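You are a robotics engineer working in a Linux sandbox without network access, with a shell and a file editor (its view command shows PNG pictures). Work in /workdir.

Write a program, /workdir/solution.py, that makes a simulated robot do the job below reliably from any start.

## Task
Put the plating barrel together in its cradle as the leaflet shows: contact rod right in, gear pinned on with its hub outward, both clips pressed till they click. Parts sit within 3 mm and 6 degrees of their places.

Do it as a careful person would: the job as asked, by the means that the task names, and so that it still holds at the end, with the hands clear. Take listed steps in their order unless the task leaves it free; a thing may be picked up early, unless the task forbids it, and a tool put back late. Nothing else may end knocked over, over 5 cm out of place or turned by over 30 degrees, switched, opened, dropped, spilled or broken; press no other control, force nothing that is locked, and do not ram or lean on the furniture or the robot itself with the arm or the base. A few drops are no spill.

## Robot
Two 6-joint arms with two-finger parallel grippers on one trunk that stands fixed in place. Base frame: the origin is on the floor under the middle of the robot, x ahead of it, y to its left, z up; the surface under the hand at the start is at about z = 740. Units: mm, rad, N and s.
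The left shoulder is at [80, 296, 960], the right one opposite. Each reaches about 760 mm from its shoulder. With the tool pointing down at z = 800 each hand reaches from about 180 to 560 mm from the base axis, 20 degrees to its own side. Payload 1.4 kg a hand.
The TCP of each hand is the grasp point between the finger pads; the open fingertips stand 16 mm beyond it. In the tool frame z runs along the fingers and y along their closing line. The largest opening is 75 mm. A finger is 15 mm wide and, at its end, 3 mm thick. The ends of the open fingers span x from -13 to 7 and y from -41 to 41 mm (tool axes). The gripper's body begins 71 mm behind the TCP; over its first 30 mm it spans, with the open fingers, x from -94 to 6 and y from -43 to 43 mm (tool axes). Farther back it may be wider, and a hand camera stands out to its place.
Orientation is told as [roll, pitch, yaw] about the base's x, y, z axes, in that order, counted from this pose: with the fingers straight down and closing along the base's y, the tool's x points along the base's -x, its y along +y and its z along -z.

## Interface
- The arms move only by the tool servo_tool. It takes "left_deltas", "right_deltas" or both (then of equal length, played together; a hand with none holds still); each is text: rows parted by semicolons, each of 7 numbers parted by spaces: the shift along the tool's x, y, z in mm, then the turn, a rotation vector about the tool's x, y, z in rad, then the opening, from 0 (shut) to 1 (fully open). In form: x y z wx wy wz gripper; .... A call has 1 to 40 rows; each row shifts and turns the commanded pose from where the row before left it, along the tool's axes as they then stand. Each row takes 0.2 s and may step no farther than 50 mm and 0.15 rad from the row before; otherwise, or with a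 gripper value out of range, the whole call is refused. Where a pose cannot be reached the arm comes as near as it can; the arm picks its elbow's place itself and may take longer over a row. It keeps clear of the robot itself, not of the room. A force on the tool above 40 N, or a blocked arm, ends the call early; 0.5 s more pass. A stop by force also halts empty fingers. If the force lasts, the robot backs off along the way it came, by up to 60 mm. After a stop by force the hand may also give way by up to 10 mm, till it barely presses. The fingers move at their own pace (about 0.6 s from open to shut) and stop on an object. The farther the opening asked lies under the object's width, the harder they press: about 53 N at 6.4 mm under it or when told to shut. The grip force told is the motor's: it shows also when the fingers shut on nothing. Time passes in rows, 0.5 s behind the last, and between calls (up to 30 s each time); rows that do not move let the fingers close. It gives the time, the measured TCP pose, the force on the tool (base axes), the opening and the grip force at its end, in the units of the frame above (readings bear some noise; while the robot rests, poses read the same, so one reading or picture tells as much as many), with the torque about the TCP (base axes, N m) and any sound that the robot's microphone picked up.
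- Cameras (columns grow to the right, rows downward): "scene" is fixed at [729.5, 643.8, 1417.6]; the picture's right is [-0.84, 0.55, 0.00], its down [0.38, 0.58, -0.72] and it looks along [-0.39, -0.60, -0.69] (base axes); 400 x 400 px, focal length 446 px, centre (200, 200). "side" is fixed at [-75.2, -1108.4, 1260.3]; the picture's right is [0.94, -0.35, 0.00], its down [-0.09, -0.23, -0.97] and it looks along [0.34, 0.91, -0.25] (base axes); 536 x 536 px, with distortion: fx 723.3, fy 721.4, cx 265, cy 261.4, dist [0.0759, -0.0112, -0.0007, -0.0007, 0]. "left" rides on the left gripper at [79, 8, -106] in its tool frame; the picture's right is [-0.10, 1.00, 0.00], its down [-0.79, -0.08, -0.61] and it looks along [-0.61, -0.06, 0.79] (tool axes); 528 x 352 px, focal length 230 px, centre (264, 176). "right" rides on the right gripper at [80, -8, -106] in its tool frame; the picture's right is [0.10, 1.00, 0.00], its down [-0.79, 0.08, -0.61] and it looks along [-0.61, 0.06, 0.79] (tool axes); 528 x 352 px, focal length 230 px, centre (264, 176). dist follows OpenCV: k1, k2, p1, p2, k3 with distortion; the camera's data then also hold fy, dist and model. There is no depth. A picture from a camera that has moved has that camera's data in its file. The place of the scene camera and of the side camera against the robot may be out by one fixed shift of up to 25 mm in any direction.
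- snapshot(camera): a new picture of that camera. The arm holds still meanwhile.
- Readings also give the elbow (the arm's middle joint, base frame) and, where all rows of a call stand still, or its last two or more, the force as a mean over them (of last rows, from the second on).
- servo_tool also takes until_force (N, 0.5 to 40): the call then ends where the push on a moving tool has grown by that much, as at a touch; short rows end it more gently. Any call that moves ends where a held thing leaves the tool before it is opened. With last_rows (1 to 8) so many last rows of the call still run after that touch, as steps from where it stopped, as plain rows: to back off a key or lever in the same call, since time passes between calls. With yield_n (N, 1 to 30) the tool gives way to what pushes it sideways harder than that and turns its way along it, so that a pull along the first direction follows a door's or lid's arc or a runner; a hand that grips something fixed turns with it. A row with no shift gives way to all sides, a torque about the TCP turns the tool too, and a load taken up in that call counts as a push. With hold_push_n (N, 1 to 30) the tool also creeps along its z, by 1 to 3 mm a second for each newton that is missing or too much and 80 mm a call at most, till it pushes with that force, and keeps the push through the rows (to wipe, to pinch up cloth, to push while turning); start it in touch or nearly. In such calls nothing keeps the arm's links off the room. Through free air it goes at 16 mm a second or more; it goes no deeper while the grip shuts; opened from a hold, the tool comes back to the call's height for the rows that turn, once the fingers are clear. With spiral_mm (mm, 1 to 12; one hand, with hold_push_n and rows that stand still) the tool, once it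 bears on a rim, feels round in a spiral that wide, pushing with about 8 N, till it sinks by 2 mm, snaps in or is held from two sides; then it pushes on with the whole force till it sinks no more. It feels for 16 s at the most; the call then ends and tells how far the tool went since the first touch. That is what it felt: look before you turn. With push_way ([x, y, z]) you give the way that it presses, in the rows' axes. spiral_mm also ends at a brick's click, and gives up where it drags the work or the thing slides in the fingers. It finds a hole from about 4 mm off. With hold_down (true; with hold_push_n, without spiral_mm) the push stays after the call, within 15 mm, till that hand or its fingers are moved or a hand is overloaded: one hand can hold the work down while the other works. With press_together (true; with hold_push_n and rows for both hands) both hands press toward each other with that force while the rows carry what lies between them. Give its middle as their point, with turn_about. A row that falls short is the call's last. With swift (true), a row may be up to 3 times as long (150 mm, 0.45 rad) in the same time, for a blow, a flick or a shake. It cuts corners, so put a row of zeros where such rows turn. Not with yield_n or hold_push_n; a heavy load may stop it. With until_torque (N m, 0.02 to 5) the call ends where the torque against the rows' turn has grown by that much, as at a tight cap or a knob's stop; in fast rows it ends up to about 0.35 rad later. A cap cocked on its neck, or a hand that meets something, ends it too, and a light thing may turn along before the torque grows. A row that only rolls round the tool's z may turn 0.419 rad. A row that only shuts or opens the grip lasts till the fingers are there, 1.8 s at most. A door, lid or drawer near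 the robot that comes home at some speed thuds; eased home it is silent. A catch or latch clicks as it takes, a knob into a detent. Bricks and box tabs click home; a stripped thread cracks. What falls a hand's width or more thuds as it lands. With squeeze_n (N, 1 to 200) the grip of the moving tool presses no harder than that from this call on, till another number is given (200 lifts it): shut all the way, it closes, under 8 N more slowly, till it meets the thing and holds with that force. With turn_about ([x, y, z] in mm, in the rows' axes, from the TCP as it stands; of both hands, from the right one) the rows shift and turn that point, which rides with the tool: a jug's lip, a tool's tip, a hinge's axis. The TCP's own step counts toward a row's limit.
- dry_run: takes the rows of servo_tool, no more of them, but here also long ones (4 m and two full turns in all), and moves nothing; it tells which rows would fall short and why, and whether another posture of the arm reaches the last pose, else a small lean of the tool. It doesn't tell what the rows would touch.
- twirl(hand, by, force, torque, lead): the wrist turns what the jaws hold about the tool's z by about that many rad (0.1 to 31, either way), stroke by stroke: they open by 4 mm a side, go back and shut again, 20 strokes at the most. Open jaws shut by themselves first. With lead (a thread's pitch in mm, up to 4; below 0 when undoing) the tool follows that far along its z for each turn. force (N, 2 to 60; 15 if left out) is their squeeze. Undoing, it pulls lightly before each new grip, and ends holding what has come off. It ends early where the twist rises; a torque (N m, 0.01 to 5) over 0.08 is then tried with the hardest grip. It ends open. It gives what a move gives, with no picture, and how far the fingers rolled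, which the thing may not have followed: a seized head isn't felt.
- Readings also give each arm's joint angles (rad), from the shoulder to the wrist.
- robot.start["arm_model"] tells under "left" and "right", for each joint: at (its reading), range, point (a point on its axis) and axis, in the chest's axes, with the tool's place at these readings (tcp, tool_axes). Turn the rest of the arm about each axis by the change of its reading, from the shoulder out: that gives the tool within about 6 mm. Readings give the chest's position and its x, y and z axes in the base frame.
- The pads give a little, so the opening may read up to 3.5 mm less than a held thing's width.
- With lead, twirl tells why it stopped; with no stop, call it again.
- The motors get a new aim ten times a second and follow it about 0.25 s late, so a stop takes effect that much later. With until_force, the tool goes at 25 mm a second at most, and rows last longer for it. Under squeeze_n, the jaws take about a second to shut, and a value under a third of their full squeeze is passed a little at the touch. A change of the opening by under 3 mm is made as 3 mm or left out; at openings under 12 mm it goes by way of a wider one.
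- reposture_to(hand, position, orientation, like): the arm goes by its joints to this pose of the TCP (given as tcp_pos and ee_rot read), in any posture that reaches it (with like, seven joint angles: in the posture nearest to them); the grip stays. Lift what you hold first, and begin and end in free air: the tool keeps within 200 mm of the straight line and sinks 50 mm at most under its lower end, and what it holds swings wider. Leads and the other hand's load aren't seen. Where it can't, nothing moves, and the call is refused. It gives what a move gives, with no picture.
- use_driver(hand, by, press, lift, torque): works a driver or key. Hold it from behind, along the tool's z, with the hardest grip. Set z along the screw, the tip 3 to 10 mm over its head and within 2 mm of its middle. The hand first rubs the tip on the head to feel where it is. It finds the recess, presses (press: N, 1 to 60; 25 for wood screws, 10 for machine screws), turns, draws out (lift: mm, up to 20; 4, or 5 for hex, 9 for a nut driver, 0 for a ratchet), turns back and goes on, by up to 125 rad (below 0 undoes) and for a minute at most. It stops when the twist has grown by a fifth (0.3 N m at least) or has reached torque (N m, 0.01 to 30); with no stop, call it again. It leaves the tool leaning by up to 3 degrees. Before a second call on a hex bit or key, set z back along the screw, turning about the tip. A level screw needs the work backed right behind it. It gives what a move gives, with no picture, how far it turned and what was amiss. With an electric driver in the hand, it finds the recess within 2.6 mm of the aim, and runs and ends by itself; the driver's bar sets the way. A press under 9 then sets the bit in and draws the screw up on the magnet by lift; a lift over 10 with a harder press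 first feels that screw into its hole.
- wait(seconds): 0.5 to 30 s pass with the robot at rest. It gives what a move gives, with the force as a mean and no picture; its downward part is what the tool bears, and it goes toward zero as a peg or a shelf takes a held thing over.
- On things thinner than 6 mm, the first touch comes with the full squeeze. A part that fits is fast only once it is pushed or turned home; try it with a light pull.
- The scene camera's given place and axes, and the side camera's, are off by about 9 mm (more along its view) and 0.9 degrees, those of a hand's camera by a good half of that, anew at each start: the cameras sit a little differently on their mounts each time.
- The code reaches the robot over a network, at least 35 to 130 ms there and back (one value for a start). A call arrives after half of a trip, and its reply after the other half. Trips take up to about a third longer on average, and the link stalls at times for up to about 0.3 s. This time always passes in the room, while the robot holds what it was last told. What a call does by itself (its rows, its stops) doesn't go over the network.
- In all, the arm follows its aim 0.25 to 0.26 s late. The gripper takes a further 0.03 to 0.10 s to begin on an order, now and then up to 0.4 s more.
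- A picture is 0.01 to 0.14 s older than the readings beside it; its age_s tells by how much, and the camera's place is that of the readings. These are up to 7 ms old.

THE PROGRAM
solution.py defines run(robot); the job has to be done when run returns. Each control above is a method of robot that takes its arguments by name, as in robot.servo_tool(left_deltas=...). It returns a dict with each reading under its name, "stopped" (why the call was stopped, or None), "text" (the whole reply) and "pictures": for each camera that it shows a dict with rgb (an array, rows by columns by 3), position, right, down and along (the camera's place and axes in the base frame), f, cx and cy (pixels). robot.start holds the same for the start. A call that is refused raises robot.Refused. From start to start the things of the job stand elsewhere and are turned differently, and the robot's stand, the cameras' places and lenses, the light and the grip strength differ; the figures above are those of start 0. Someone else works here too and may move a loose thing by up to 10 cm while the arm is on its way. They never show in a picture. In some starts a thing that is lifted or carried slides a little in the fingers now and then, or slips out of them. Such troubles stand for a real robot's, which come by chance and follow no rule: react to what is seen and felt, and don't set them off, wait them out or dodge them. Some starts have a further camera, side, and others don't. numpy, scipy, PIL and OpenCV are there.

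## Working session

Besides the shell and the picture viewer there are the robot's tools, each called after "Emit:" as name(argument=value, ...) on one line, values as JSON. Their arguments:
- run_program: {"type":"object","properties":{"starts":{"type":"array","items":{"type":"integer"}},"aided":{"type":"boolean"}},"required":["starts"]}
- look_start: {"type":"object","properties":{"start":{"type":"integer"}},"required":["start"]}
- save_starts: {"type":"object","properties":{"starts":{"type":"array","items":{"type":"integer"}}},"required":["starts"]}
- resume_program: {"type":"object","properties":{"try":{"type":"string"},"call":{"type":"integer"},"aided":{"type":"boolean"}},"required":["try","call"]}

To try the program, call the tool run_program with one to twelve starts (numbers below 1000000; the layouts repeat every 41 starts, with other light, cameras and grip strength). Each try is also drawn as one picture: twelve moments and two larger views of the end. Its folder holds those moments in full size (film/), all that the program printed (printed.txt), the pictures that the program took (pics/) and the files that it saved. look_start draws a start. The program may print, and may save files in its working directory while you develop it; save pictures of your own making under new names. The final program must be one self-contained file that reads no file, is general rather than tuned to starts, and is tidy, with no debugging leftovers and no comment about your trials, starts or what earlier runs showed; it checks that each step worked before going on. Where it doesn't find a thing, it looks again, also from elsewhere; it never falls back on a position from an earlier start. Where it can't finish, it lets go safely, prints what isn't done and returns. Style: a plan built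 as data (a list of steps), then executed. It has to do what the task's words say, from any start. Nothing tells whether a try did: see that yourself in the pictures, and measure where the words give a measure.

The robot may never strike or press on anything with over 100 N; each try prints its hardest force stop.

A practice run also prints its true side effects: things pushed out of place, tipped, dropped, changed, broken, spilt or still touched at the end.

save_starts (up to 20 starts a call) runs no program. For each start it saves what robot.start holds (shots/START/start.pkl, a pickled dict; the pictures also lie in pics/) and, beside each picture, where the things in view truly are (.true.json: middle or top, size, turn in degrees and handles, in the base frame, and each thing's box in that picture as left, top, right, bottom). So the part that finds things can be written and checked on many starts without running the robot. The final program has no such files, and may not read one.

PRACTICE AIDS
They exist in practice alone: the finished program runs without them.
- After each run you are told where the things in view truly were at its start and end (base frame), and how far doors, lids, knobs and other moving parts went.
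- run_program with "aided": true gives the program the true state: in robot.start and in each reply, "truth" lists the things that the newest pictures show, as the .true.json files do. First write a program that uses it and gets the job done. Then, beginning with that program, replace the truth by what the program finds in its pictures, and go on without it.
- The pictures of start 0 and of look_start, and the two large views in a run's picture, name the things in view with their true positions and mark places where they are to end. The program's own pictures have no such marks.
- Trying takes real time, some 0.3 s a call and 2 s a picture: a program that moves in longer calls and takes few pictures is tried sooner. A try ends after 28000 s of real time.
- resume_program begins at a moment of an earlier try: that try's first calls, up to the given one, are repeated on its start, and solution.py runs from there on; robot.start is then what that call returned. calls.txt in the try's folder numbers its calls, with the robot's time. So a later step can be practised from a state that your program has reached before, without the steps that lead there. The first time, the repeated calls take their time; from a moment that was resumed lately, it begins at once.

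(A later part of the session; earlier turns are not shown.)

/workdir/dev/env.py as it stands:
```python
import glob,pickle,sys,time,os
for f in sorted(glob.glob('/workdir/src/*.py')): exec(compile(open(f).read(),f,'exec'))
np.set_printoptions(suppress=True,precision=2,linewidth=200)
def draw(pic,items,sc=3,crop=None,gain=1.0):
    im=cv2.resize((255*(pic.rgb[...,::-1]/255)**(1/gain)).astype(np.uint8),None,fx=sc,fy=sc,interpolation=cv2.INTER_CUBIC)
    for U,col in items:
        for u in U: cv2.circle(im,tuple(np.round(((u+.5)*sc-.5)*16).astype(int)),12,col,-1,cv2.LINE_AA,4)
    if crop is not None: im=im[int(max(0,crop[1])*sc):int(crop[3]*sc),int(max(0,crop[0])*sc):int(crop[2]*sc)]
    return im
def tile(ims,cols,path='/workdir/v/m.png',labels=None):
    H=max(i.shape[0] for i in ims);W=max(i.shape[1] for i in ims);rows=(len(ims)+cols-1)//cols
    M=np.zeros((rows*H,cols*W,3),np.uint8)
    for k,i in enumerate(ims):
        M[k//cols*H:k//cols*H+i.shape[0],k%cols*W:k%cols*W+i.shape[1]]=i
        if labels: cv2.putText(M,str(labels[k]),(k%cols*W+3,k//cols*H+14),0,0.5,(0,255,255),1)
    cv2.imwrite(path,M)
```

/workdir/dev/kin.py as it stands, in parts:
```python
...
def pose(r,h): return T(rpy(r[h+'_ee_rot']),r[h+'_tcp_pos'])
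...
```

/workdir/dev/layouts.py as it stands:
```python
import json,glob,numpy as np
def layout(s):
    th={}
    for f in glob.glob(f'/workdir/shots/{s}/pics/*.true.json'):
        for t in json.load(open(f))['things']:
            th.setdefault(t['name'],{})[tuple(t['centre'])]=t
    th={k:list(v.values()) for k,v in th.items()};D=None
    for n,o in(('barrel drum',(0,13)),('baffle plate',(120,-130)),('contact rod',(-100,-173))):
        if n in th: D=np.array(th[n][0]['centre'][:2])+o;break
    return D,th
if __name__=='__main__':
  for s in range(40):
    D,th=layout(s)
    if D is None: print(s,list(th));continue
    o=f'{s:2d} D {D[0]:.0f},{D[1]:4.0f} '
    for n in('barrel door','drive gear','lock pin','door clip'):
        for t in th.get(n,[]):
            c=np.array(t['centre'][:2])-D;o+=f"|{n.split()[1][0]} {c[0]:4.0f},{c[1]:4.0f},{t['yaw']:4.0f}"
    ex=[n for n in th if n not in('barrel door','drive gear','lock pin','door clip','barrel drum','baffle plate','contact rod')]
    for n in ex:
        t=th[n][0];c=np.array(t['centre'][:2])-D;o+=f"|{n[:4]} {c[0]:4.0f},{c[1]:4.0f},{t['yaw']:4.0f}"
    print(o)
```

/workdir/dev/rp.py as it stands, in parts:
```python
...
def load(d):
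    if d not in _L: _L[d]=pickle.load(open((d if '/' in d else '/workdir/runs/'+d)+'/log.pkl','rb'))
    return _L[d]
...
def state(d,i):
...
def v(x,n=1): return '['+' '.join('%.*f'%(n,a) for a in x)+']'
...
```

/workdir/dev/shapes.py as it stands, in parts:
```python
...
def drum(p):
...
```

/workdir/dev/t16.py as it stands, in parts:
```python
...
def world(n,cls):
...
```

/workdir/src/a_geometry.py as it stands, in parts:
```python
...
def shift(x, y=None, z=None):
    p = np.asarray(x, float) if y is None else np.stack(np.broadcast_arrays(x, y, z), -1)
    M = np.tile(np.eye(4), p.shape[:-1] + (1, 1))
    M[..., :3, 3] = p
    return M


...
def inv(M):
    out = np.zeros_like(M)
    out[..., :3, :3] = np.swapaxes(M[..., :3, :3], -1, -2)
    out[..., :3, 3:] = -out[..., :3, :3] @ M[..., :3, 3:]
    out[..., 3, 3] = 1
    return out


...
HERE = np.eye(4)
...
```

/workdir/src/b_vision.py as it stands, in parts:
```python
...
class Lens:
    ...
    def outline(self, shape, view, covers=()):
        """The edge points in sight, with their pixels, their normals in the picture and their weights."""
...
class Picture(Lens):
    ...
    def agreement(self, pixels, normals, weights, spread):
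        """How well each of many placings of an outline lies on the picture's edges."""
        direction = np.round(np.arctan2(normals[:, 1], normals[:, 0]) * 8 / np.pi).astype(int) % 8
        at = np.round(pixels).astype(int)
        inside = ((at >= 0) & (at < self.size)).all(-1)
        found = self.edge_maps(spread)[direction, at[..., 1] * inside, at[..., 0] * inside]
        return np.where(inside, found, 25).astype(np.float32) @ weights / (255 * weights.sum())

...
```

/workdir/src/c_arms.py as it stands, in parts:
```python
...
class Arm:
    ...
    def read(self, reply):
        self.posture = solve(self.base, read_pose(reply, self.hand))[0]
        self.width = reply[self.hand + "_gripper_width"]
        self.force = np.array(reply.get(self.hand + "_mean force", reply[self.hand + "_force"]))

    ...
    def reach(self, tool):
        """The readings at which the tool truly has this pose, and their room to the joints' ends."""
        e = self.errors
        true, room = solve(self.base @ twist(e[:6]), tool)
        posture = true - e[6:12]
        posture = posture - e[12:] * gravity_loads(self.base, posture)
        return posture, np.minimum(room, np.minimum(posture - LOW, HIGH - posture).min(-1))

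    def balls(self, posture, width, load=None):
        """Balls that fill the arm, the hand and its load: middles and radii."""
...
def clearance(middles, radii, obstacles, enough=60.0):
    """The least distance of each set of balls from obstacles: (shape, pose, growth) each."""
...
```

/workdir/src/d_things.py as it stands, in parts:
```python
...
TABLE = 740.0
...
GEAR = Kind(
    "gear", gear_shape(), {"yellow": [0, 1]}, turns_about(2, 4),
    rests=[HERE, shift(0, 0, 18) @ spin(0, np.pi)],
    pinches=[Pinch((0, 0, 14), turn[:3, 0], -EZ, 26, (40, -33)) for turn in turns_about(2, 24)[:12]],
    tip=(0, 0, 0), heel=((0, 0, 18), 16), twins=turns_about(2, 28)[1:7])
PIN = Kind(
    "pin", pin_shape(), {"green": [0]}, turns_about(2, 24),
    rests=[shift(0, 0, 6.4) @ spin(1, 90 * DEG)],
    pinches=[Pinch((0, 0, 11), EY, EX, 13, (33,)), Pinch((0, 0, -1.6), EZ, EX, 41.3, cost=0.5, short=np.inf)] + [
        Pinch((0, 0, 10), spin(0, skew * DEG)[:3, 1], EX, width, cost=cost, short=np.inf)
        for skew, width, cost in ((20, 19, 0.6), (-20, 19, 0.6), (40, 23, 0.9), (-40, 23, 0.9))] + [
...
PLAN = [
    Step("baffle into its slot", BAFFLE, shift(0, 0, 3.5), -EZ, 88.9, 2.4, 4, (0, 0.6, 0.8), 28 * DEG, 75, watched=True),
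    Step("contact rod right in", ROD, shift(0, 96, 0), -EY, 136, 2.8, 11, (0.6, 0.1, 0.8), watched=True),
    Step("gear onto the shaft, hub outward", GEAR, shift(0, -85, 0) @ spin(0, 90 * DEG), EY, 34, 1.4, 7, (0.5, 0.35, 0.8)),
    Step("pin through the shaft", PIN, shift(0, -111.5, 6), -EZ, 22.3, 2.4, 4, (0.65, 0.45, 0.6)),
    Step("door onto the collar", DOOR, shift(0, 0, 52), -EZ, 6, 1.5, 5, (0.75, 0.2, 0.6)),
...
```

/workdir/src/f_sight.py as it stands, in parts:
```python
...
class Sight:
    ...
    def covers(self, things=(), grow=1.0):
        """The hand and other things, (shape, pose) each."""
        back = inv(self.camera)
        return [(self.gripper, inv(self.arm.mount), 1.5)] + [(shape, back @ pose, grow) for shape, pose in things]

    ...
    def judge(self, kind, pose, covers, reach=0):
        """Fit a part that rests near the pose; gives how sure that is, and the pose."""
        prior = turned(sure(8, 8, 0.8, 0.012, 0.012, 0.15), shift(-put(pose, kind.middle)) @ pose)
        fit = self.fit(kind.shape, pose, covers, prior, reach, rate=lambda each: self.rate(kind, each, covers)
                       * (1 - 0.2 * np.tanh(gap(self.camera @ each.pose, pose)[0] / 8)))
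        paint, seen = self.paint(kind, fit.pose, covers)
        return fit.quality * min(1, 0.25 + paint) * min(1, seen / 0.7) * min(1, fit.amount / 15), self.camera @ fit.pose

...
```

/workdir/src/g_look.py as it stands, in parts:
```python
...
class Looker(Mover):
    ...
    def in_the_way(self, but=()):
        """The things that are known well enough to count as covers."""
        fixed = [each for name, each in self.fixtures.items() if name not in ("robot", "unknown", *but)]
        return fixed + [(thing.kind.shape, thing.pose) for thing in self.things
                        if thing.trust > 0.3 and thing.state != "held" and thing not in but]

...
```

View /workdir/v/m.png

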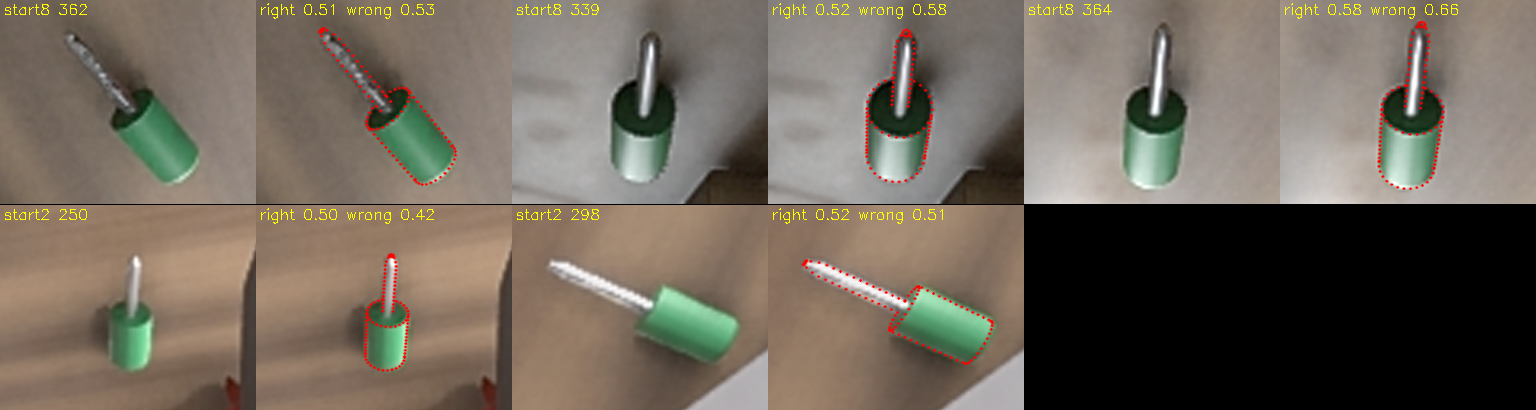

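```bash
cd /workdir; export OMP_NUM_THREADS=1; cat > dev/t24.py <<'E'
exec(open('/workdir/dev/rp.py').read())
R=pickle.load(open('/tmp/r1.pkl','rb'))+pickle.load(open('/tmp/r2.pkl','rb'))
def agree(g,K,pose,cov,sp=1.5):
    _,px,n,w=g.picture.outline(K.shape,inv(g.camera)@pose,cov);return g.picture.agreement(px,n,w,sp)
for K in (PIN,GEAR):
  X=[r for r in R if r['kind']==K.name and r['mark']>.3 and r['dist']<(400 if K is PIN else 260)];X.sort(key=lambda r:r['run'])
  for r in X:
    A,g=state(r['run'],r['pic']);cov=g.covers(A.in_the_way([t for t in A.things if t.kind is K]),2)
    J=[g.judge(K,r['pose']@t,cov) for t in (HERE,*K.twins)]
    P=[r['pose']@t for t in (HERE,*K.twins)]
    if r['err']>12: J=J[::-1];P=P[::-1]
    print(K.name,r['run'],r['pic'],'%.0f'%r['dist'],v([j[0] for j in J],2),v([agree(g,K,j[1],cov) for j in J],2),v([agree(g,K,p,cov) for p in P],2))
E
python dev/t24.py
```

```text
pin 013_start2 31 312 [0.52 0.41] [0.61 0.40] [0.61 0.42]
pin 013_start2 37 323 [0.53 0.43] [0.63 0.43] [0.63 0.44]
pin 013_start2 61 316 [0.55 0.44] [0.67 0.50] [0.67 0.49]
pin 013_start2 105 298 [0.51 0.40] [0.67 0.50] [0.66 0.50]
pin 013_start2 250 228 [0.50 0.42] [0.58 0.45] [0.58 0.44]
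pin 013_start2 298 222 [0.52 0.51] [0.68 0.56] [0.68 0.57]
pin 014_start26 31 321 [0.52 0.45] [0.67 0.49] [0.67 0.49]
pin 014_start26 57 328 [0.55 0.47] [0.68 0.52] [0.68 0.52]
pin 014_start26 166 393 [0.50 0.37] [0.48 0.32] [0.48 0.33]
pin 014_start26 255 300 [0.53 0.44] [0.65 0.46] [0.65 0.46]
pin 014_start35 31 351 [0.58 0.46] [0.62 0.42] [0.62 0.42]
pin 014_start35 34 385 [0.38 0.29] [0.39 0.36] [0.50 0.34]
pin 014_start35 37 355 [0.65 0.54] [0.61 0.44] [0.61 0.46]
pin 014_start35 40 340 [0.51 0.34] [0.60 0.44] [0.60 0.43]
pin 014_start35 45 353 [0.57 0.51] [0.64 0.49] [0.64 0.47]
pin 014_start35 71 343 [0.58 0.55] [0.68 0.50] [0.67 0.49]
pin 014_start35 115 343 [0.69 0.56] [0.65 0.48] [0.64 0.48]
pin 014_start35 118 353 [0.41 0.33] [0.44 0.34] [0.42 0.30]
pin 014_start35 123 301 [0.49 0.44] [0.63 0.42] [0.63 0.42]
pin 014_start35 128 315 [0.51 0.42] [0.67 0.46] [0.67 0.47]
pin 014_start35 131 337 [0.51 0.47] [0.62 0.46] [0.62 0.44]
pin 014_start8 31 307 [0.44 0.32] [0.52 0.37] [0.52 0.37]
pin 014_start8 55 341 [0.32 0.40] [0.47 0.40] [0.50 0.40]
pin 014_start8 334 295 [0.45 0.44] [0.50 0.40] [0.50 0.40]
pin 014_start8 336 179 [0.41 0.36] [0.51 0.39] [0.51 0.39]
pin 014_start8 339 172 [0.52 0.58] [0.74 0.68] [0.75 0.68]
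pin 014_start8 362 199 [0.51 0.53] [0.63 0.54] [0.64 0.53]
pin 014_start8 364 177 [0.58 0.66] [0.75 0.65] [0.75 0.65]
pin 014_start9 31 353 [0.45 0.27] [0.55 0.31] [0.55 0.33]
pin 014_start9 37 343 [0.56 0.36] [0.46 0.26] [0.46 0.26]
pin 014_start9 43 319 [0.48 0.31] [0.55 0.34] [0.55 0.33]
pin 014_start9 45 297 [0.49 0.27] [0.50 0.30] [0.51 0.28]
pin 014_start9 188 291 [0.47 0.35] [0.58 0.38] [0.58 0.39]
pin 014_start9 228 308 [0.54 0.42] [0.53 0.40] [0.54 0.40]
gear 013_start2 250 184 [0.77 0.61 0.58 0.59 0.58 0.57 0.61] [0.73 0.71 0.57 0.54 0.54 0.59 0.67] [0.73 0.71 0.57 0.54 0.54 0.59 0.67]
gear 013_start2 252 160 [0.52 0.51 0.48 0.48 0.42 0.47 0.60] [0.80 0.73 0.67 0.66 0.63 0.67 0.76] [0.79 0.73 0.66 0.66 0.63 0.67 0.76]
gear 014_start26 59 252 [0.65 0.54 0.49 0.47 0.47 0.50 0.53] [0.57 0.55 0.49 0.48 0.46 0.47 0.53] [0.58 0.55 0.49 0.48 0.46 0.47 0.53]
gear 014_start26 217 176 [0.75 0.55 0.53 0.55 0.53 0.52 0.56] [0.67 0.65 0.51 0.50 0.49 0.52 0.63] [0.67 0.65 0.51 0.50 0.49 0.52 0.63]
gear 014_start26 219 154 [0.62 0.50 0.46 0.50 0.52 0.51 0.54] [0.77 0.74 0.62 0.61 0.62 0.67 0.74] [0.77 0.74 0.62 0.61 0.62 0.67 0.74]
gear 014_start35 45 257 [0.71 0.56 0.54 0.54 0.53 0.50 0.55] [0.78 0.70 0.64 0.59 0.56 0.61 0.72] [0.79 0.70 0.64 0.59 0.56 0.61 0.73]
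gear 014_start35 131 214 [0.80 0.60 0.56 0.56 0.55 0.59 0.60] [0.74 0.73 0.58 0.57 0.55 0.61 0.71] [0.74 0.72 0.58 0.57 0.55 0.61 0.71]
gear 014_start8 57 260 [0.66 0.54 0.54 0.51 0.53 0.51 0.55] [0.64 0.60 0.55 0.53 0.51 0.53 0.59] [0.63 0.60 0.55 0.53 0.51 0.52 0.59]
gear 014_start8 296 195 [0.69 0.58 0.55 0.57 0.57 0.57 0.60] [0.73 0.65 0.57 0.51 0.52 0.59 0.62] [0.73 0.65 0.57 0.51 0.52 0.59 0.62]
gear 014_start8 298 164 [0.82 0.66 0.62 0.64 0.63 0.66 0.67] [0.76 0.74 0.67 0.61 0.65 0.68 0.73] [0.76 0.74 0.67 0.61 0.65 0.68 0.73]
gear 014_start9 45 258 [0.69 0.54 0.50 0.50 0.49 0.51 0.53] [0.64 0.63 0.51 0.51 0.49 0.54 0.61] [0.64 0.63 0.51 0.51 0.49 0.54 0.61]
gear 014_start9 188 198 [0.72 0.57 0.52 0.53 0.53 0.52 0.55] [0.70 0.63 0.58 0.52 0.52 0.55 0.67] [0.70 0.63 0.58 0.52 0.52 0.55 0.67]
gear 014_start9 190 176 [0.67 0.53 0.50 0.50 0.51 0.49 0.55] [0.61 0.57 0.53 0.46 0.49 0.50 0.54] [0.61 0.57 0.53 0.46 0.49 0.50 0.54]
```

```bash
cd /workdir; for s in 26 35 8; do echo == $s; awk '/STEP 5/{f=1} f' runs/014_start$s/trace.txt | grep -v "  move\|lower\|pregrasp" | cut -c1-200 | head -48; done
```

```text
== 26
395  720s STEP 5 clip at the gear's end
398  731s locate clip 0.36 [-73 -298 -53] [ 4.5 -1.  -0.3]
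398  731s choose right direct merit 1.1 width 16 lean 30 spot cpu 89
408  746s  grip 0 -> 16.8
413  757s  held 0.46 tip [0.9 0.1 -0.3] turn [-0.1 2.8 0.2] w 16.8
413  757s  drum 0.76/71 door 0.46 mouth [-1.2 1.2 0.5] [0.5 0.2 -0.7]
416  760s  drum 0.60/70 door 0.39 mouth [0.3 -0.7 0.6] [0.6 0.1 -0.7]
424  768s  advance True 15:15.4[0.3 0.4]F1 12:11.7[-0.6 0.1]F2 10:9.2[-0.1 -0.0]F0 7:6.3[0.3 -0.4]F0 5:4.7[0.1 0.2]F0 2:2.6[0.3 0.6]F-0
430  774s  push True -1:1.4[0.3 0.8]F3 -5:0.4[-0.4 1.8]F7 -8:-0.4[-0.8 2.7]F8 -12:-1.4[-0.9 3.3]F10 -15:-2.2[-1.0 3.6]F12 -19:-3.4[-1.4 3.2]F18*
432  776s  grip 24 -> 23.8
433  778s STEP 6 clip at the rod's end
435  781s locate clip 0.40 [31 -220 -53] [ 3.8 -2.   0.3]
435  781s choose left direct merit 0.6 width 16 lean 41 spot cpu 92
447  809s  grip 0 -> 16.8
452  818s  held 0.58 tip [-1.6 -0.2 2.3] turn [0.1 -0.6 -0.1] w 16.8
452  818s  drum 0.80/76 door 0.48 mouth [0.2 -2.0 -0.7] [0.2 0.2 -0.8]
456  822s  drum 0.77/82 door 0.41 mouth [0.9 -0.9 -0.6] [0.1 0.3 -0.5]
468  835s  advance True 15:17.1[1.5 0.4]F1 12:12.6[-1.3 -0.2]F1 10:11.9[-0.3 0.4]F-1 7:10.4[0.6 0.1]F2 5:7.1[-0.3 0.2]F2 2:4.6[-0.2 -0.5]F1 -1:2.5[0.2 -0.6]F2
472  839s  push True -4:0.3[-0.2 -0.9]F5 -8:-0.3[-0.6 -2.8]F10 -11:-0.6[-0.6 -3.2]F12 -15:-2.7[-1.1 -3.5]F14*
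474  841s  grip 24 -> 23.8
== 35
392  882s STEP 5 clip at the gear's end
394  888s locate clip 0.45 [39 -254 -54] [-4.1  0.4 -0.5]
394  888s choose right direct merit 2.0 width 14 lean 12 spot cpu 147
403  902s  grip 0 -> 13.2
408  910s  held 0.33 tip [0.3 -0.1 -0.8] turn [-0.1 0.6 -0.1] w 13.2
408  910s  drum 0.65/82 door 0.42 mouth [0.1 -1.2 1.6] [-0.2 -0.2 -0.3]
412  913s  drum 0.63/86 door 0.41 mouth [-0.7 -0.1 2.3] [-0.1 -0.4 -0.0]
421  923s  advance True 15:14.7[-0.4 -0.6]F1 12:14.4[0.8 0.6]F-0 10:12.2[0.1 0.4]F1 7:8.3[-0.2 -0.9]F1 5:7.3[0.4 -0.6]F0 2:5.7[1.1 -0.1]F1 -1:3.5[0.4 0.4]F2
429  930s  push False -4:0.3[1.0 0.4]F2 -8:-1.6[0.8 -0.1]F9 -11:-2.1[0.7 0.1]F11 -15:-2.7[0.7 -0.2]F15 -18:-3.7[0.6 -0.1]F21 -22:-4.5[0.8 -0.3]F24 -25:-6.3[0.2 -0.7]F25 -29:-9.1[-0.9 -0.2]F29
431  932s  held 0.46 tip [0.5 0.4 -0.4] turn [1.0 0.5 0.4] w 13.2
434  936s  advance True 4:4.4[0.9 0.2]F2 1:1.7[1.1 -0.1]F2
441  942s  push False -2:-1.0[0.9 0.3]F4 -6:-1.6[1.0 0.3]F7 -10:-2.3[1.3 0.1]F9 -13:-3.3[1.1 0.2]F15 -16:-4.0[1.0 -0.3]F16 -20:-4.5[0.7 0.3]F21 -24:-6.0[0.2 -0.9]F27
443  944s  held 0.48 tip [-0.4 0.0 0.5] turn [0.1 -0.1 -0.1] w 13.2
447  948s  advance True 4:4.1[1.5 0.2]F0 1:2.9[1.8 0.5]F1
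455  956s  push False -2:-0.3[2.0 1.0]F1 -6:-1.2[2.0 1.0]F7 -10:-2.0[1.9 0.6]F12 -13:-2.6[2.0 0.8]F14 -16:-3.5[1.9 1.0]F20 -20:-4.2[1.9 1.1]F22 -24:-6.2[1.0 1.9]F26 -27:-7.3[1.1 1.3]F28
457  958s  held 0.44 tip [-0.4 -0.0 0.8] turn [0.1 0.7 -0.1] w 13.2
463  964s  advance True 4:8.6[0.6 -0.0]F1 1:5.8[0.8 -0.5]F3 -2:4.4[1.3 -0.4]F2 -4:1.3[1.0 -0.4]F2
470  971s  push False -8:-2.0[1.1 -0.5]F1 -11:-3.0[1.4 -0.4]F11 -14:-3.7[0.8 0.3]F15 -18:-4.3[1.0 0.1]F20 -22:-5.4[1.6 -0.8]F25 -25:-7.0[0.3 -1.6]F26 -28:-9.8[-0.2 -1.9]F28
472  972s  held 0.45 tip [0.4 0.0 -0.4] turn [-0.1 0.3 -0.2] w 13.2
476  977s  advance True 4:4.4[2.6 0.0]F1 1:2.9[2.6 -0.1]F1
483  984s  push False -2:-1.0[1.7 -1.0]F2 -6:-1.5[1.6 -0.9]F5 -10:-2.4[1.5 -0.3]F10 -13:-3.1[1.7 -0.9]F14 -16:-3.7[1.5 -0.6]F19 -20:-4.9[1.4 -0.2]F24 -24:-6.0[1.2 -0.4]F27
486  986s  held 0.45 tip [0.7 0.0 -0.9] turn [0.1 0.9 -0.3] w 13.2
486  986s  drum 0.61/90 door 0.35 mouth [-0.2 0.5 -0.4] [0.0 -0.7 -0.4]
488  992s  drum 0.74/71 door 0.38 mouth [-1.9 0.3 0.0] [-0.0 -0.2 -0.3]
490  997s  drum 0.69/106 door 0.33 mouth [-0.0 -1.2 0.4] [-0.3 -0.1 0.1]
491 1004s  watch 0.69/71[-0.3 0.9 0.2] 0.41/75[-0.9 0.3 0.4] tip [-1.2 1.1 -0.1] turn [0.5 0.3 -0.7]
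500 1013s  advance True 15:16.3[-0.2 0.0]F1 12:14.1[0.4 0.2]F2 10:12.0[0.9 0.5]F0 7:8.7[-0.5 -0.4]F1 5:6.0[-0.9 -0.3]F1 2:3.4[-1.2 -0.2]F1
507 1020s  push False -1:1.4[-1.0 -1.0]F3 -5:0.7[-1.0 -1.0]F10 -8:-0.2[-1.0 -0.9]F15 -12:-0.9[-1.6 -0.2]F19 -15:-1.6[-1.1 0.1]F23 -19:-2.7[-1.8 -0.4]F26 -22:-5.6[-2.7 -1.2]F27
509 1021s  held 0.50 tip [-0.7 -1.0 -0.6] turn [0.2 0.1 -1.0] w 13.2
513 1025s  advance True 4:5.2[-0.4 -0.6]F1 1:3.2[0.1 -0.8]F1
519 1031s  push False -2:1.7[-0.3 -0.6]F7 -6:0.7[-0.2 -0.7]F12 -10:-0.1[-0.4 -0.8]F16 -13:-0.9[-0.4 -0.6]F20 -16:-1.7[-0.2 -0.7]F25 -20:-4.0[-1.8 -1.7]F27
521 1033s  held 0.48 tip [0.0 0.0 -0.0] turn [0.1 0.1 -0.1] w 13.2
523 1035s  advance True 4:2.9[0.1 0.6]F-0
530 1042s  push False 0:1.9[0.2 0.4]F5 -4:1.4[0.2 0.6]F9 -7:0.6[0.2 0.5]F12 -10:-0.4[-0.0 0.6]F17 -14:-1.2[-0.0 0.5]F19 -18:-1.8[-0.0 0.8]F24 -21:-5.0[-1.7 -0.9]F27
532 1043s  held 0.48 tip [0.0 0.0 0.0] turn [0.0 0.0 -0.0] w 13.2
535 1047s  advance True 3:5.3[-1.1 -0.5]F1 1:3.4[-1.8 -1.0]F2
540 1052s  push False -3:1.3[-1.4 -1.1]F5 -6:0.5[-1.6 -1.2]F13 -10:-0.3[-1.4 -1.4]F16 -13:-1.0[-1.5 -1.3]F22 -17:-2.0[-1.6 -1.5]F26
542 1053s  held 0.50 tip [0.0 -0.0 0.0] turn [0.1 -0.0 0.2] w 13.2
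544 1055s  advance True 
551 1062s  push False 2:2.8[0.8 0.4]F2 -1:1.9[0.7 0.5]F3 -4:1.0[0.8 -0.2]F10 -8:0.2[0.7 0.2]F12 -12:-0.1[0.9 0.2]F18 -15:-1.3[1.0 -0.7]F23 -18:-3.3[0.2 -0.3]F27
553 1063s  held 0.46 tip [-0.1 -0.0 0.1] turn [0.2 -0.2 0.0] w 13.2
557 1068s  advance True 3:4.8[-0.9 -0.7]F-1 1:3.1[-1.5 -1.2]F2
563 1074s  push False -3:1.3[-1.6 -1.7]F6 -6:0.3[-2.0 -1.3]F13 -10:-0.5[-2.2 -0.9]F19 -13:-1.0[-2.6 -0.9]F22 -17:-2.4[-2.5 -1.4]F25 -20:-4.6[-3.7 -2.3]F27
565 1075s  held 0.47 tip [0.0 -0.1 0.0] turn [0.0 0.0 0.1] w 13.2
567 1077s  advance True 
575 1085s  push False 2:2.1[1.6 1.1]F3 -1:1.4[1.3 1.2]F8 -4:0.7[1.4 1.0]F11 -8:0.1[1.3 0.8]F13 -12:-0.6[1.1 0.9]F19 -15:-1.6[1.2 0.6]F24 -18:-3.4[0.5 0.6]F25 -22:-6.8[-1.0 -0.4]F28
577 1086s  held 0.50 tip [0.0 -0.0 -0.0] turn [-0.0 0.0 -0.0] w 13.2
580 1090s  advance True 4:3.2[0.3 -1.3]F-1
== 8
440  752s STEP 5 clip at the gear's end
443  765s locate clip 0.41 [-19 -287 -53] [-2.  -1.3  0.1]
443  765s choose right direct merit 1.8 width 16 lean 18 spot cpu 78
453  780s  grip 0 -> 16.9
459  796s  held 0.51 tip [1.5 0.0 -0.5] turn [-0.3 1.8 -0.2] w 16.9
459  796s  drum 0.71/67 door 0.42 mouth [-1.2 2.4 -0.1] [0.5 0.2 0.2]
463  800s  drum 0.68/81 door 0.39 mouth [0.6 0.4 -0.2] [0.5 0.2 -0.1]
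475  812s  advance True 15:16.8[-0.1 0.9]F1 12:13.6[-0.6 -1.3]F1 10:12.5[-0.3 -0.1]F1 7:11.3[0.5 0.4]F1 5:9.1[0.5 0.5]F1 2:5.3[-1.0 -0.8]F2 -0:3.6[-0.2 -0.5]F1
480  818s  push True -4:1.5[-1.1 -0.1]F8 -7:0.8[-1.3 0.1]F12 -11:-0.4[-2.0 0.8]F15 -14:-0.9[-1.5 2.2]F18 -18:-3.7[-1.5 1.8]F17*
482  820s  grip 24 -> 23.9
483  822s STEP 6 clip at the rod's end
489  835s locate clip 0.48 [-154 -174 -54] [-0.8  0.5 -0.6]
489  835s choose left direct merit 1.9 width 16 lean 13 spot cpu 82
501  862s  grip 0 -> 16.9
506  874s  held 0.61 tip [3.7 -0.0 -2.1] turn [0.9 1.6 0.4] w 16.9
506  874s  drum 0.58/117 door 0.40 mouth [1.0 1.4 -0.8] [0.2 0.2 -0.3]
510  878s  drum 0.58/122 door 0.38 mouth [1.4 1.2 0.2] [-0.1 0.1 -0.2]
517  886s  advance True 15:13.7[-1.2 2.1]F1 12:13.0[0.7 -0.5]F1 10:8.6[-0.6 0.6]F1 7:6.9[-1.1 0.3]F1 4:5.2[-0.9 -0.1]F0 2:3.9[-1.2 -0.1]F2
524  893s  push False -2:1.6[-0.6 1.0]F2 -5:1.1[-0.8 0.8]F9 -9:-0.0[-1.3 0.2]F14 -12:-0.6[-0.8 1.3]F17 -16:-1.8[-1.2 1.0]F23 -19:-3.7[-3.0 1.0]F26 -23:-6.4[-3.3 1.8]F28
526  894s  held 0.58 tip [0.3 -0.3 -0.4] turn [0.7 0.5 -0.3] w 16.9
530  899s  advance True 4:4.6[-1.1 -2.3]F1 1:2.5[-0.8 -1.4]F4
536  905s  push False -2:1.6[-1.0 -1.6]F7 -6:0.9[-0.6 -1.1]F10 -10:0.4[-0.9 -1.2]F15 -13:-0.5[-0.9 -0.5]F21 -16:-1.7[-1.9 -1.3]F25 -20:-3.9[-2.9 -0.1]F27
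538  907s  held 0.59 tip [0.2 -0.1 -0.2] turn [0.4 0.0 0.2] w 16.9
543  912s  advance True 4:6.2[0.2 -0.5]F-1 1:4.7[-0.8 -0.2]F3 -2:1.1[-0.9 -1.0]F2
546  916s  push True -5:-0.3[-0.2 -0.1]F6 -8:-1.0[-0.6 -0.3]F13 -12:-2.5[-1.1 -0.5]F17*
548  918s  grip 24 -> 23.9
```

```bash
cd /workdir; sed -n '9,22p' runs/014_start2/trace.txt | cut -c1-220; awk '/STEP 2/{f=1} f' runs/014_start2/trace.txt | cut -c1-260 | head -48; echo; awk '/STEP 3/{f=1} /STEP 4/{f=0} f' runs/014_start35/trace.txt | grep -v "  move\|lower" | cut -c1-200
```

```text
 58  218s STEP 0 baffle into its slot
 61  234s locate baffle 0.45 [-120 131 -22] [3.6 4.  0.9]
 61  234s choose right direct merit 2.2 width 4 lean 24 spot cpu 48
 64  254s  pregrasp q 0.46 [1.1 -0.5 0.0][-0.4 0.1 1.8] [2.5 4.5 1. ]
 68  260s  lower 16.7 miss [0.1 -1.0 -16.7] F [-0 -2 1]
 68  260s TROUBLE Trouble('the fingers met something above the baffle')
 73  276s locate baffle 0.84 [-121 129 -22] [1.9 1.8 1.1]
 73  276s choose right direct merit 2.2 width 4 lean 24 spot cpu 54
 76  294s  pregrasp q 0.43 [-0.1 -2.7 -0.1][-0.6 -0.0 1.9] [2.1 4.5 1. ]
 83  302s  lower 2.1 miss [-0.5 0.0 -2.1] F [0 -2 2]
 84  303s  grip 0 -> 3.1
 88  312s   move 102:100.3[-0.6 -1.3]F1 x2 aside [0.0 0.0 0.0] trim [-0.1 0.7 0.7]
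 89  312s  drum 0.69/186  mouth [1.2 1.2 1.1] [0.2 -0.2 -0.1]
 91  318s  drum 0.61/153  mouth [-1.7 -2.5 -0.1] [0.0 -0.1 -0.2]
199  499s STEP 2 gear onto the shaft, hub outward
202  510s locate gear 0.75 [-155 -169 -58] [-9.5  3.   1.5]
202  510s choose right direct merit 1.8 width 26 lean 42 spot cpu 71
204  520s  pregrasp q 0.80 [0.2 -1.2 -0.7][0.1 0.0 0.2] [-8.6  2.1  0.7]
211  528s  lower -0.4 miss [0.7 -0.5 0.4] F [-0 -0 3]
212  530s  grip 0 -> 24.5
217  546s   move 47:47.0[0.6 -1.6]F1 x2 aside [0.0 0.0 0.0] trim [0.0 0.3 2.2]
218  546s  held 0.60 tip [1.2 0.2 -0.2] turn [-0.0 0.4 0.2] w 24.5
218  546s  drum 0.51/114  mouth [-2.1 0.1 1.4] [-0.4 0.5 -0.1]
221  550s   move 41:40.7[0.2 0.0]F1 x3 aside [0.0 0.0 0.0] trim [0.2 0.3 3.3]
222  550s  drum 0.53/115  mouth [-2.3 0.4 1.5] [-0.5 0.5 -0.1]
223  552s   move 39:39.1[0.5 -0.0]F3 x1 aside [0.0 0.0 0.0] trim [0.2 0.3 3.3]
232  561s  advance True 36:37.2[0.4 -0.5]F1 34:34.9[-0.3 0.4]F2 32:32.3[-0.3 0.1]F1 29:29.5[0.5 0.1]F0 26:27.3[0.3 -0.6]F1 18:18.7[0.1 0.1]F2 10:10.6[0.9 -0.4]F1 4:4.2[0.8 -0.3]F2 1:2.2[0.5 -0.2]F1
235  564s  push True -2:-1.2[0.8 -0.1]F2 -6:-2.3[0.7 -0.1]F6 -9:-3.4[0.5 -0.5]F11
237  566s  grip 32 -> 31.3
240  571s  drum 0.51/126  mouth [-1.0 -0.6 1.8] [-0.6 0.9 -0.1]
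240  571s inspect True q 0.46 [0.3 -16.2 -0.2] [0.2 0.3 0.7] [([2.0, -109.0, 0.0], -179.0, 90)]
240  571s press
242  574s  drum 0.72/33  mouth [0.0 0.0 0.0] [0.0 0.0 0.0]
244  577s   move 22:22.0[0.4 -0.5]F1 x2 aside [0.0 0.0 0.0] trim [-0.5 -0.9 1.0]
247  580s  advance True 14:14.4[-1.1 0.4]F1 6:5.8[-1.2 1.9]F2 3:2.7[-1.2 2.1]F2
250  583s  push True -0:-1.3[-1.2 1.6]F0 -4:-3.0[-1.5 1.5]F5 -7:-4.4[-1.6 1.6]F10
253  588s  drum 0.54/112  mouth [0.6 0.4 0.7] [-0.5 0.1 0.7]
253  588s inspect True q 0.51 [0.1 -0.4 -0.0] [0.5 0.3 0.1] [([2.0, -94.0, 0.0], -179.0, 90)]
253  588s STEP 3 pin through the shaft
255  592s locate pin 0.50 [-68 -191 -61] [-8.2  2.6  0.6]

264  662s STEP 3 pin through the shaft
266  666s locate pin 0.54 [116 -32 -62] [17.6 12.9  0.1]
266  666s choose right detour merit -0.2 width 23 lean 24 spot cpu 126
268  678s  pregrasp q 0.52 [-0.3 0.1 -0.3][-0.1 -0.1 0.0] [17.9 12.9  0.3]
276  687s  grip 0 -> 20.0
279  692s  held 0.56 tip [1.7 0.6 -2.2] turn [0.1 0.5 -0.8] w 19.8
288  702s  grip 22 -> 22.5
291  706s locate pin 0.53 [-87 -300 -62] [-3.2 -0.1  0.1]
291  706s choose right detour merit 2.0 width 13 lean 30 spot cpu 133
293  714s  pregrasp q 0.56 [0.0 -0.9 -0.7][0.2 0.3 -0.0] [-2.8 -1.1  0.1]
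301  723s  grip 0 -> 11.5
304  732s  held 0.65 tip [-0.3 0.3 -1.6] turn [0.1 0.7 0.3] w 11.5
313  743s  grip 22 -> 22.5
316  748s locate pin 0.47 [-109 -178 -63] [-3.9 -0.3 -0.7]
316  748s choose right direct merit 1.7 width 13 lean 30 spot cpu 138
319  762s  pregrasp q 0.63 [-0.1 0.7 -0.6][1.3 -0.2 0.0] [-3.4  0.5 -0.6]
327  771s  grip 0 -> 11.5
333  787s  held 0.57 tip [-0.8 0.1 -0.8] turn [0.1 -0.6 0.3] w 11.5
333  787s  drum 0.58/210  mouth [-1.3 1.5 0.3] [-0.0 0.8 0.0]
337  790s  drum 0.58/209  mouth [-1.6 2.3 0.8] [-0.1 0.8 0.1]
347  801s  advance True 25:25.5[-1.0 -0.1]F1 22:22.5[-1.0 0.0]F2 20:20.8[-0.2 -0.2]F3 17:20.4[-0.3 -0.2]F3 15:17.1[0.5 0.1]F2 7:9.6[0.5 0.2]F1 1:3.1[0.8 0.0]F2
349  803s  push True -2:0.4[0.9 -0.0]F3 -6:0.1[0.7 0.3]F6
351  805s  grip 18 -> 18.5
354  815s  drum 0.54/188  mouth [0.4 2.2 -1.1] [0.1 -0.2 0.3]
354  815s inspect True q 0.50 [-0.1 -0.2 0.5] [0.3 0.2 -0.0] [([0.0, -110.0, 5.0], 168.0, 0)]
```

```bash
cd /workdir; export OMP_NUM_THREADS=1; python dev/layouts.py | cut -c1-150; python dev/t16.py "[20,28,10,25,22,19]"
```

```text
 0 D 495, 100 |d    1, 199,-110|g -104,-118,  91|p   64,-138, 153|c -101,-182, -83|c  -32,-227, 180
 1 D 495, 100 |d -140, -44,  89|g -128,-192, 155|p   82,-133, -29|c  -25,-170, 131|c   52,-311,-159
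 2 D 445,   0 |d -151, -33,  99|g -150,-168,  33|p  -64,-192,  85|c    2,-178,-149|c    5,-304, -67
 3 D 445, 100 |d  -33, 218, 158|g -133,-106,-126|p   22,-285, -62|c   11,-231,  59|c  -61,-200,-141|barr  255,  31, -93
 4 D 445, -50 |d -131,   4, -88|g  -74,-199,  -5|p  192,-264,-154|c   19,-222,-180|c -100,-295, 177
 5 D 395,  50 |d  109, -55,-102|g -103,-252,  -4|p  192,-241,-155|c  -19,-188,  28|c   48,-191, 161|barr  276,  36, -92
 6 D 395, 100 |d -137, -17, 110|g -156,-196, -86|p  105, -23,  26|c  -35,-170, -22|c  -98,-192,-178|barr  276, -77, -88
 7 D 445,   0 |d -123, -34, -74|g -105,-214,-165|p   81,-155, -10|c    0,-187, -93|c  -91,-301,   2
 8 D 445,  50 |d   -4, 197, -52|g -112, -82, -11|p   75,-111,-168|c -154,-173,  12|c  -19,-286, -84
 9 D 545,   0 |d -130, -75, 148|g  -18,-185,-105|p  126,-115, -11|c   71,-182,  16|c  -41,-295, 174
10 D 545, 100 |d -118,  14, -73|g -129,-145, -67|p   94, -99, -96|c  -24,-163,-110|c    9,-316, -25
11 D 445,   0 |d -127,  41,-164|g -127,-134,-138|p   86,-123,  87|c  -60,-227,-154|c   60,-244,-102
12 D 395,   0 |d  -90, 235, 180|g -118,-283,-117|p   94, -85,-129|c -110, -90,  22|c  -38,-179,  67
13 D 545, 100 |d -124,  -3, -78|g -102,-215, -30|p   36,-338,  98|c   25,-203,  95|c  -27,-305, -34
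14 D 495, -50 |d   11, 201,  75|g  -50,-132,  95|p  103, -79, 179|c -107,-212, -70|c  -38,-269, -56
15 D 495,  50 |d   -4, 189, 111|g -110,-131, 114|p  154,-278,-109|c   10,-235, -63|c    9,-286,-107
16 D 395,   0 |d -132,   1, -70|g -138,-137, -32|p  126,-260, -29|c   92, -95, -58|c  -55,-175, -16
17 D 495,   0 |d -139,  13, -93|g  -48,-148,  74|p  165,-269,  47|c   34,-174,-162|c  -47,-305, -50
18 D 395,   0 |d -137,  11,-122|g  -88,-234,-156|p   89,-320,-109|c  -52,-160,-121|c    3,-279, -21
19 D 495,   0 |d  116, -57,  77|g -131, -42,  96|p   49,-177,-167|c  -79,-168,  72|c -136,-226,-174
20 D 595,  50 |d -100,  14,  96|g -128,-128, -78|p   42,-115, -69|c  -26,-163, -94|c -107,-264,-178
21 D 395, 100 |d -122,  10, -53|g  -88,-189, -91|p  -60,-334,  76|c    3,-240,  98|c    0,-176, 123|barr  260,  -4, -91
22 D 445, 150 |d -115,   3,-111|g  -98,-249,  67|p  102, -86,-126|c  -37,-167,  48|c   36,-190, -86|barr  261, -25, -91
23 D 395,  50 |d -137,  26,-129|g -143,-143, 106|p  -69,-176, -80|c  108,-104,  -2|c   12,-206, 146
24 D 495,   0 |d -119,  12,  83|g -129,-280,  80|p   86,-148,-177|c  -41,-177,   9|c  -38,-310,  -4
25 D 545,   0 |d -130,   3, -72|g -114,-176,  58|p   89, -87, 177|c  -10,-217,-148|c  -26,-288, 140
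26 D 495,  50 |d  -74, 209, 179|g -104,-136,-134|p   91,-112, 135|c   31,-217, -36|c  -73,-298,-177
27 D 395, 150 |d -127,  41,-172|g -144,-131,   6|p   98,  -3, 176|c   51,-156, -76|c -121,-190, -90|barr  236, -30, -91
28 D 495, 100 |d -118, -47, 101|g -128,-186, -75|p  255,-242,-143|c    1,-204,-116|c  -38,-295, -69
29 D 495,   0 |d -137,  23,-103|g -142,-200, -97|p   48,-345, -40|c   12,-203,-146|c  -11,-292, 178
30 D 395, 150 |d -138,  12,  75|g -126,-283, -56|p   17,-207, -12|c  -49,-187, -99|c   36,-289, -24|barr  275, -55, -90
31 D 445, -50 |d -149,  14,  66|g  -73,-162,-173|p  128,-127,-104|c   76,-217,  53|c  -35,-261, 123
32 D 495,  50 |d -124,   5,-112|g -131,-203, -12|p   85,-290, -41|c    9,-198,-115|c -127,-293, -60
33 D 495,   0 |d  -70, 250, 169|g -121,-122,  11|p  109, -74, 144|c  -72,-215,-109|c  -92,-306,   1
34 D 495,   0 |d -132, -22, -80|g -135,-187,  52|p   12,-314, 111|c    9,-238, -28|c  -49,-209,-163
35 D 445,   0 |d -152,  27, -85|g -138,-205, 152|p   98, -46, 122|c  -40,-195,-139|c   41,-255, -94
36 D 545, 100 |d   -7,-356, -11|g -106, -98, -58|p   46,-272,   2|c    1,-166, 155|c -137,-198, 169
37 D 545,   0 |d -115, -32, 100|g -104,-243, -40|p  -12,-188,  86|c -129,-158,-127|c    7,-269,  76
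38 D 445,   0 |d  -94, 201, 162|g -155,-246, 149|p  103,-124,-174|c   28,-172, -87|c  -43,-240,-144
39 D 445,  50 |d   -4, 198,-137|g -124,-105, -20|p   33,-281,-163|c   97,-144,  97|c  117,-265, 111
20 595,  50 |b4 L 42 1.6 |c6 L 21 0.6 |g26 R 42 1.7 |FAIL |d30 L 42 0.4 |c14 R 48 0.2 |c16 R 12 0.9> |c14 L 36 0.8 10s
28 495, 100 |b4 L 24 2.2 |c6 L 23 1.0 |g26 R-36 1.4 |FAIL |d12 L 12 1.8 |c14 L 36 0.8 |c16 L 42 0.9 8s
10 545, 100 |b4 L 36 2.0 |c6 L 21 1.0 |g26 R-36 1.4 |p42 R 48 -1.5> |p13 R 36 1.3 |d30 L 24 1.1 |c14 L 36 0.8 |c16 R 12 1.6> |c14 L 24 1.3 11s
25 545,   0 |b4 L 42 1.7 |c6 L 21 1.0 |g26 R 42 1.8 |p19 R 42 -2.1> |p13 R 36 1.7 |d30 R 36 0.6 |c14 R 30 0.9 |c14 R 48 0.3 8s
22 445, 150 |b4 L 12 2.3 |c18 L 24 1.9 |g26 R-36 1.5 |p41 R 36 -0.2> |p13 L 36 1.7 |d12 L  6 2.2 |c14 L 12 2.0 |c14 L 24 1.2 12s
19 495,   0 |b4 R 36 2.1 |c6 L 21 1.0 |g26 R 42 1.8 |p13 R 30 1.8> |p13 R 30 1.7 |d12 R 42 -0.1 |c16 R 24 1.3 |c16 R 42 0.9 14s
```

```bash
cd /workdir; export OMP_NUM_THREADS=1; cat > dev/t28.py <<'E'
exec(open('/workdir/dev/t16.py').read().split("if __name__")[0])
for n in eval(sys.argv[1]):
    P=world(n,Planner)
    for st,t in list(zip(PLAN,P.things))[:3]: t.pose=P.drum@st.seat;t.state='placed'
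    t=P.things[3];K=PIN
    for a in P.arms.values():
        T=t.pose@K.grips;ways=shift(0,0,np.array([0,15,42]))@T[:,None];po,re=a.reach(ways);re=re.min(1);ok=np.flatnonzero(re>-.02);print(n,a.hand,len(K.grips),len(ok))
        rows=[]
        for k in ok:
            m,r=a.balls(po[k],K.widths[k]+11);tb=(m[...,2]-r-TABLE-8*(r>6.5)).min()
            c={nm:clearance(m,r,[(s,p,0)]).min() for nm,(s,p) in P.fixtures.items()};c.update({x.kind.name:clearance(m,r,[(x.kind.shape,x.pose,3*(x.state=='loose'))]).min() for x in P.things if x is not t});w=min(c,key=c.get)
            rows.append((min(re[k]*100-7,tb,c[w]),'w%.0f lean %.0f reach %.2f table %.1f %s %.1f cost %.1f'%(K.widths[k],np.degrees(np.arcsin(-T[k][2,0])),re[k],tb,w,c[w],K.costs[k]),po[k,0]))
        for x in sorted(rows,key=lambda x:-x[0])[:6]: print('   ',x[1],x[2])
E
python dev/t28.py "[20,28,10,25]"
```

```text
20 left 2976 172
    w19 lean 54 reach 0.06 table -9.2 drum -8.6 cost 4.7 [-0.69  1.44 -0.99 -1.25  0.55  0.47]
    w19 lean 54 reach 0.07 table -12.9 gear -10.1 cost 3.5 [-0.69  1.44 -0.99 -1.26  0.55  0.47]
    w19 lean 54 reach 0.05 table -15.1 gear -12.6 cost 3.3 [-0.69  1.46 -1.02 -1.25  0.55  0.47]
    w19 lean 54 reach 0.10 table -17.7 gear -9.9 cost 3.7 [-0.7   1.43 -0.94 -1.29  0.56  0.47]
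    w19 lean 54 reach 0.08 table -19.2 gear -12.4 cost 3.5 [-0.69  1.45 -0.97 -1.28  0.56  0.47]
    w19 lean 54 reach 0.04 table -19.3 gear -15.4 cost 3.1 [-0.69  1.48 -1.04 -1.25  0.55  0.46]
20 right 2976 329
    w23 lean 48 reach 0.38 table -4.8 drum -5.0 cost 3.7 [ 0.26  1.16 -0.47 -1.35  0.56  0.6 ]
    w19 lean 48 reach 0.51 table 4.9 drum -5.2 cost 4.7 [ 0.32  1.05 -0.25 -1.6   0.29  0.27]
    w23 lean 48 reach 0.36 table -5.3 gear -5.5 cost 3.3 [ 0.27  1.17 -0.49 -1.35  0.56  0.6 ]
    w19 lean 48 reach 0.51 table 1.3 drum -5.8 cost 3.4 [ 0.32  1.06 -0.25 -1.61  0.29  0.27]
    w19 lean 48 reach 0.53 table -3.1 gear -6.2 cost 3.6 [ 0.32  1.06 -0.22 -1.63  0.29  0.27]
    w23 lean 48 reach 0.36 table 4.9 drum -6.3 cost 5.0 [ 0.27  1.15 -0.48 -1.33  0.56  0.6 ]
28 left 2976 0
28 right 2976 107
    w42 lean 54 reach 0.04 table -9.2 leaflet -2.4 cost 5.3 [ 0.22  1.47 -1.04 -1.38  0.03  0.03]
    w42 lean 54 reach 0.04 table -12.9 leaflet -2.4 cost 4.1 [ 0.22  1.48 -1.04 -1.38  0.03  0.03]
    w42 lean 54 reach 0.02 table -15.1 leaflet -2.7 cost 3.9 [ 0.22  1.51 -1.08 -1.37  0.03  0.03]
    w42 lean 54 reach 0.09 table -17.7 leaflet -1.4 cost 4.3 [ 0.22  1.45 -0.96 -1.43  0.04  0.03]
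    w42 lean 54 reach 0.06 table -19.2 leaflet -2.0 cost 4.1 [ 0.22  1.48 -1.01 -1.41  0.03  0.03]
    w42 lean 54 reach -0.00 table -19.3 leaflet -2.9 cost 3.7 [ 0.22  1.53 -1.11 -1.36  0.03  0.03]
10 left 2976 277
    w19 lean 48 reach 0.08 table -8.7 gear -18.5 cost 2.6 [-0.6   1.4  -0.95 -1.09  0.59  0.64]
    w19 lean 48 reach 0.10 table -5.3 gear -19.1 cost 3.0 [-0.6   1.38 -0.92 -1.09  0.59  0.65]
    w19 lean 48 reach 0.10 table -1.1 gear -19.1 cost 3.2 [-0.6   1.37 -0.92 -1.09  0.59  0.65]
    w19 lean 48 reach 0.09 table 4.9 gear -19.3 cost 4.7 [-0.6   1.36 -0.91 -1.08  0.59  0.65]
    w19 lean 48 reach 0.10 table 1.3 gear -19.4 cost 3.4 [-0.6   1.36 -0.91 -1.09  0.59  0.65]
    w19 lean 48 reach 0.12 table -4.8 gear -19.9 cost 3.4 [-0.61  1.36 -0.88 -1.11  0.59  0.65]
10 right 2976 270
    w42 lean 48 reach 0.12 table 4.9 gear 3.5 cost 5.3 [ 0.38  1.35 -0.88 -1.17  0.5   0.52]
    w42 lean 48 reach 0.12 table 1.3 gear 4.0 cost 4.0 [ 0.38  1.35 -0.88 -1.18  0.5   0.52]
    w42 lean 48 reach 0.12 table -1.1 gear 2.9 cost 3.8 [ 0.38  1.37 -0.89 -1.18  0.5   0.51]
    w42 lean 48 reach 0.16 table -3.1 gear 6.1 cost 4.2 [ 0.37  1.34 -0.83 -1.21  0.5   0.52]
    w42 lean 48 reach 0.14 table -4.8 gear 5.9 cost 4.0 [ 0.38  1.35 -0.85 -1.2   0.5   0.52]
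    w42 lean 48 reach 0.12 table -5.3 gear 2.7 cost 3.6 [ 0.38  1.38 -0.9  -1.18  0.5   0.51]
25 left 2976 146
    w23 lean 54 reach 0.13 table -22.5 drum -26.6 cost 3.0 [-0.51  1.43 -0.9  -1.43 -0.33 -0.25]
    w23 lean 54 reach 0.17 table -9.2 drum -27.2 cost 5.0 [-0.51  1.36 -0.82 -1.44 -0.33 -0.25]
    w42 lean 60 reach 0.32 table -25.5 drum -27.5 cost 5.3 [-0.63  1.29 -0.57 -1.76  0.17  0.1 ]
    w41 lean 60 reach 0.13 table -25.5 drum -27.8 cost 4.6 [-0.71  1.43 -0.9  -1.47  0.56  0.37]
    w23 lean 60 reach 0.30 table -25.5 drum -28.5 cost 5.0 [-0.5   1.3  -0.61 -1.7  -0.37 -0.22]
    w23 lean 54 reach 0.15 table -19.3 drum -28.7 cost 3.4 [-0.51  1.4  -0.86 -1.44 -0.33 -0.25]
25 right 2976 283
    w19 lean 48 reach 0.24 table 4.9 gear 1.7 cost 4.7 [ 0.24  1.24 -0.69 -1.14  0.64  0.73]
    w19 lean 48 reach 0.24 table 1.3 gear 2.2 cost 3.4 [ 0.24  1.25 -0.68 -1.15  0.64  0.73]
    w19 lean 42 reach 0.08 table 1.4 drum 0.2 cost 3.2 [ 0.26  1.33 -0.91 -0.93  0.55  0.76]
    w19 lean 42 reach 0.07 table 4.9 drum 2.2 cost 4.4 [ 0.26  1.33 -0.92 -0.92  0.55  0.76]
    w19 lean 42 reach 0.08 table -1.1 drum -0.7 cost 2.9 [ 0.26  1.34 -0.92 -0.93  0.55  0.76]
    w19 lean 48 reach 0.24 table -1.1 gear 3.2 cost 3.2 [ 0.24  1.26 -0.69 -1.15  0.64  0.73]
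```

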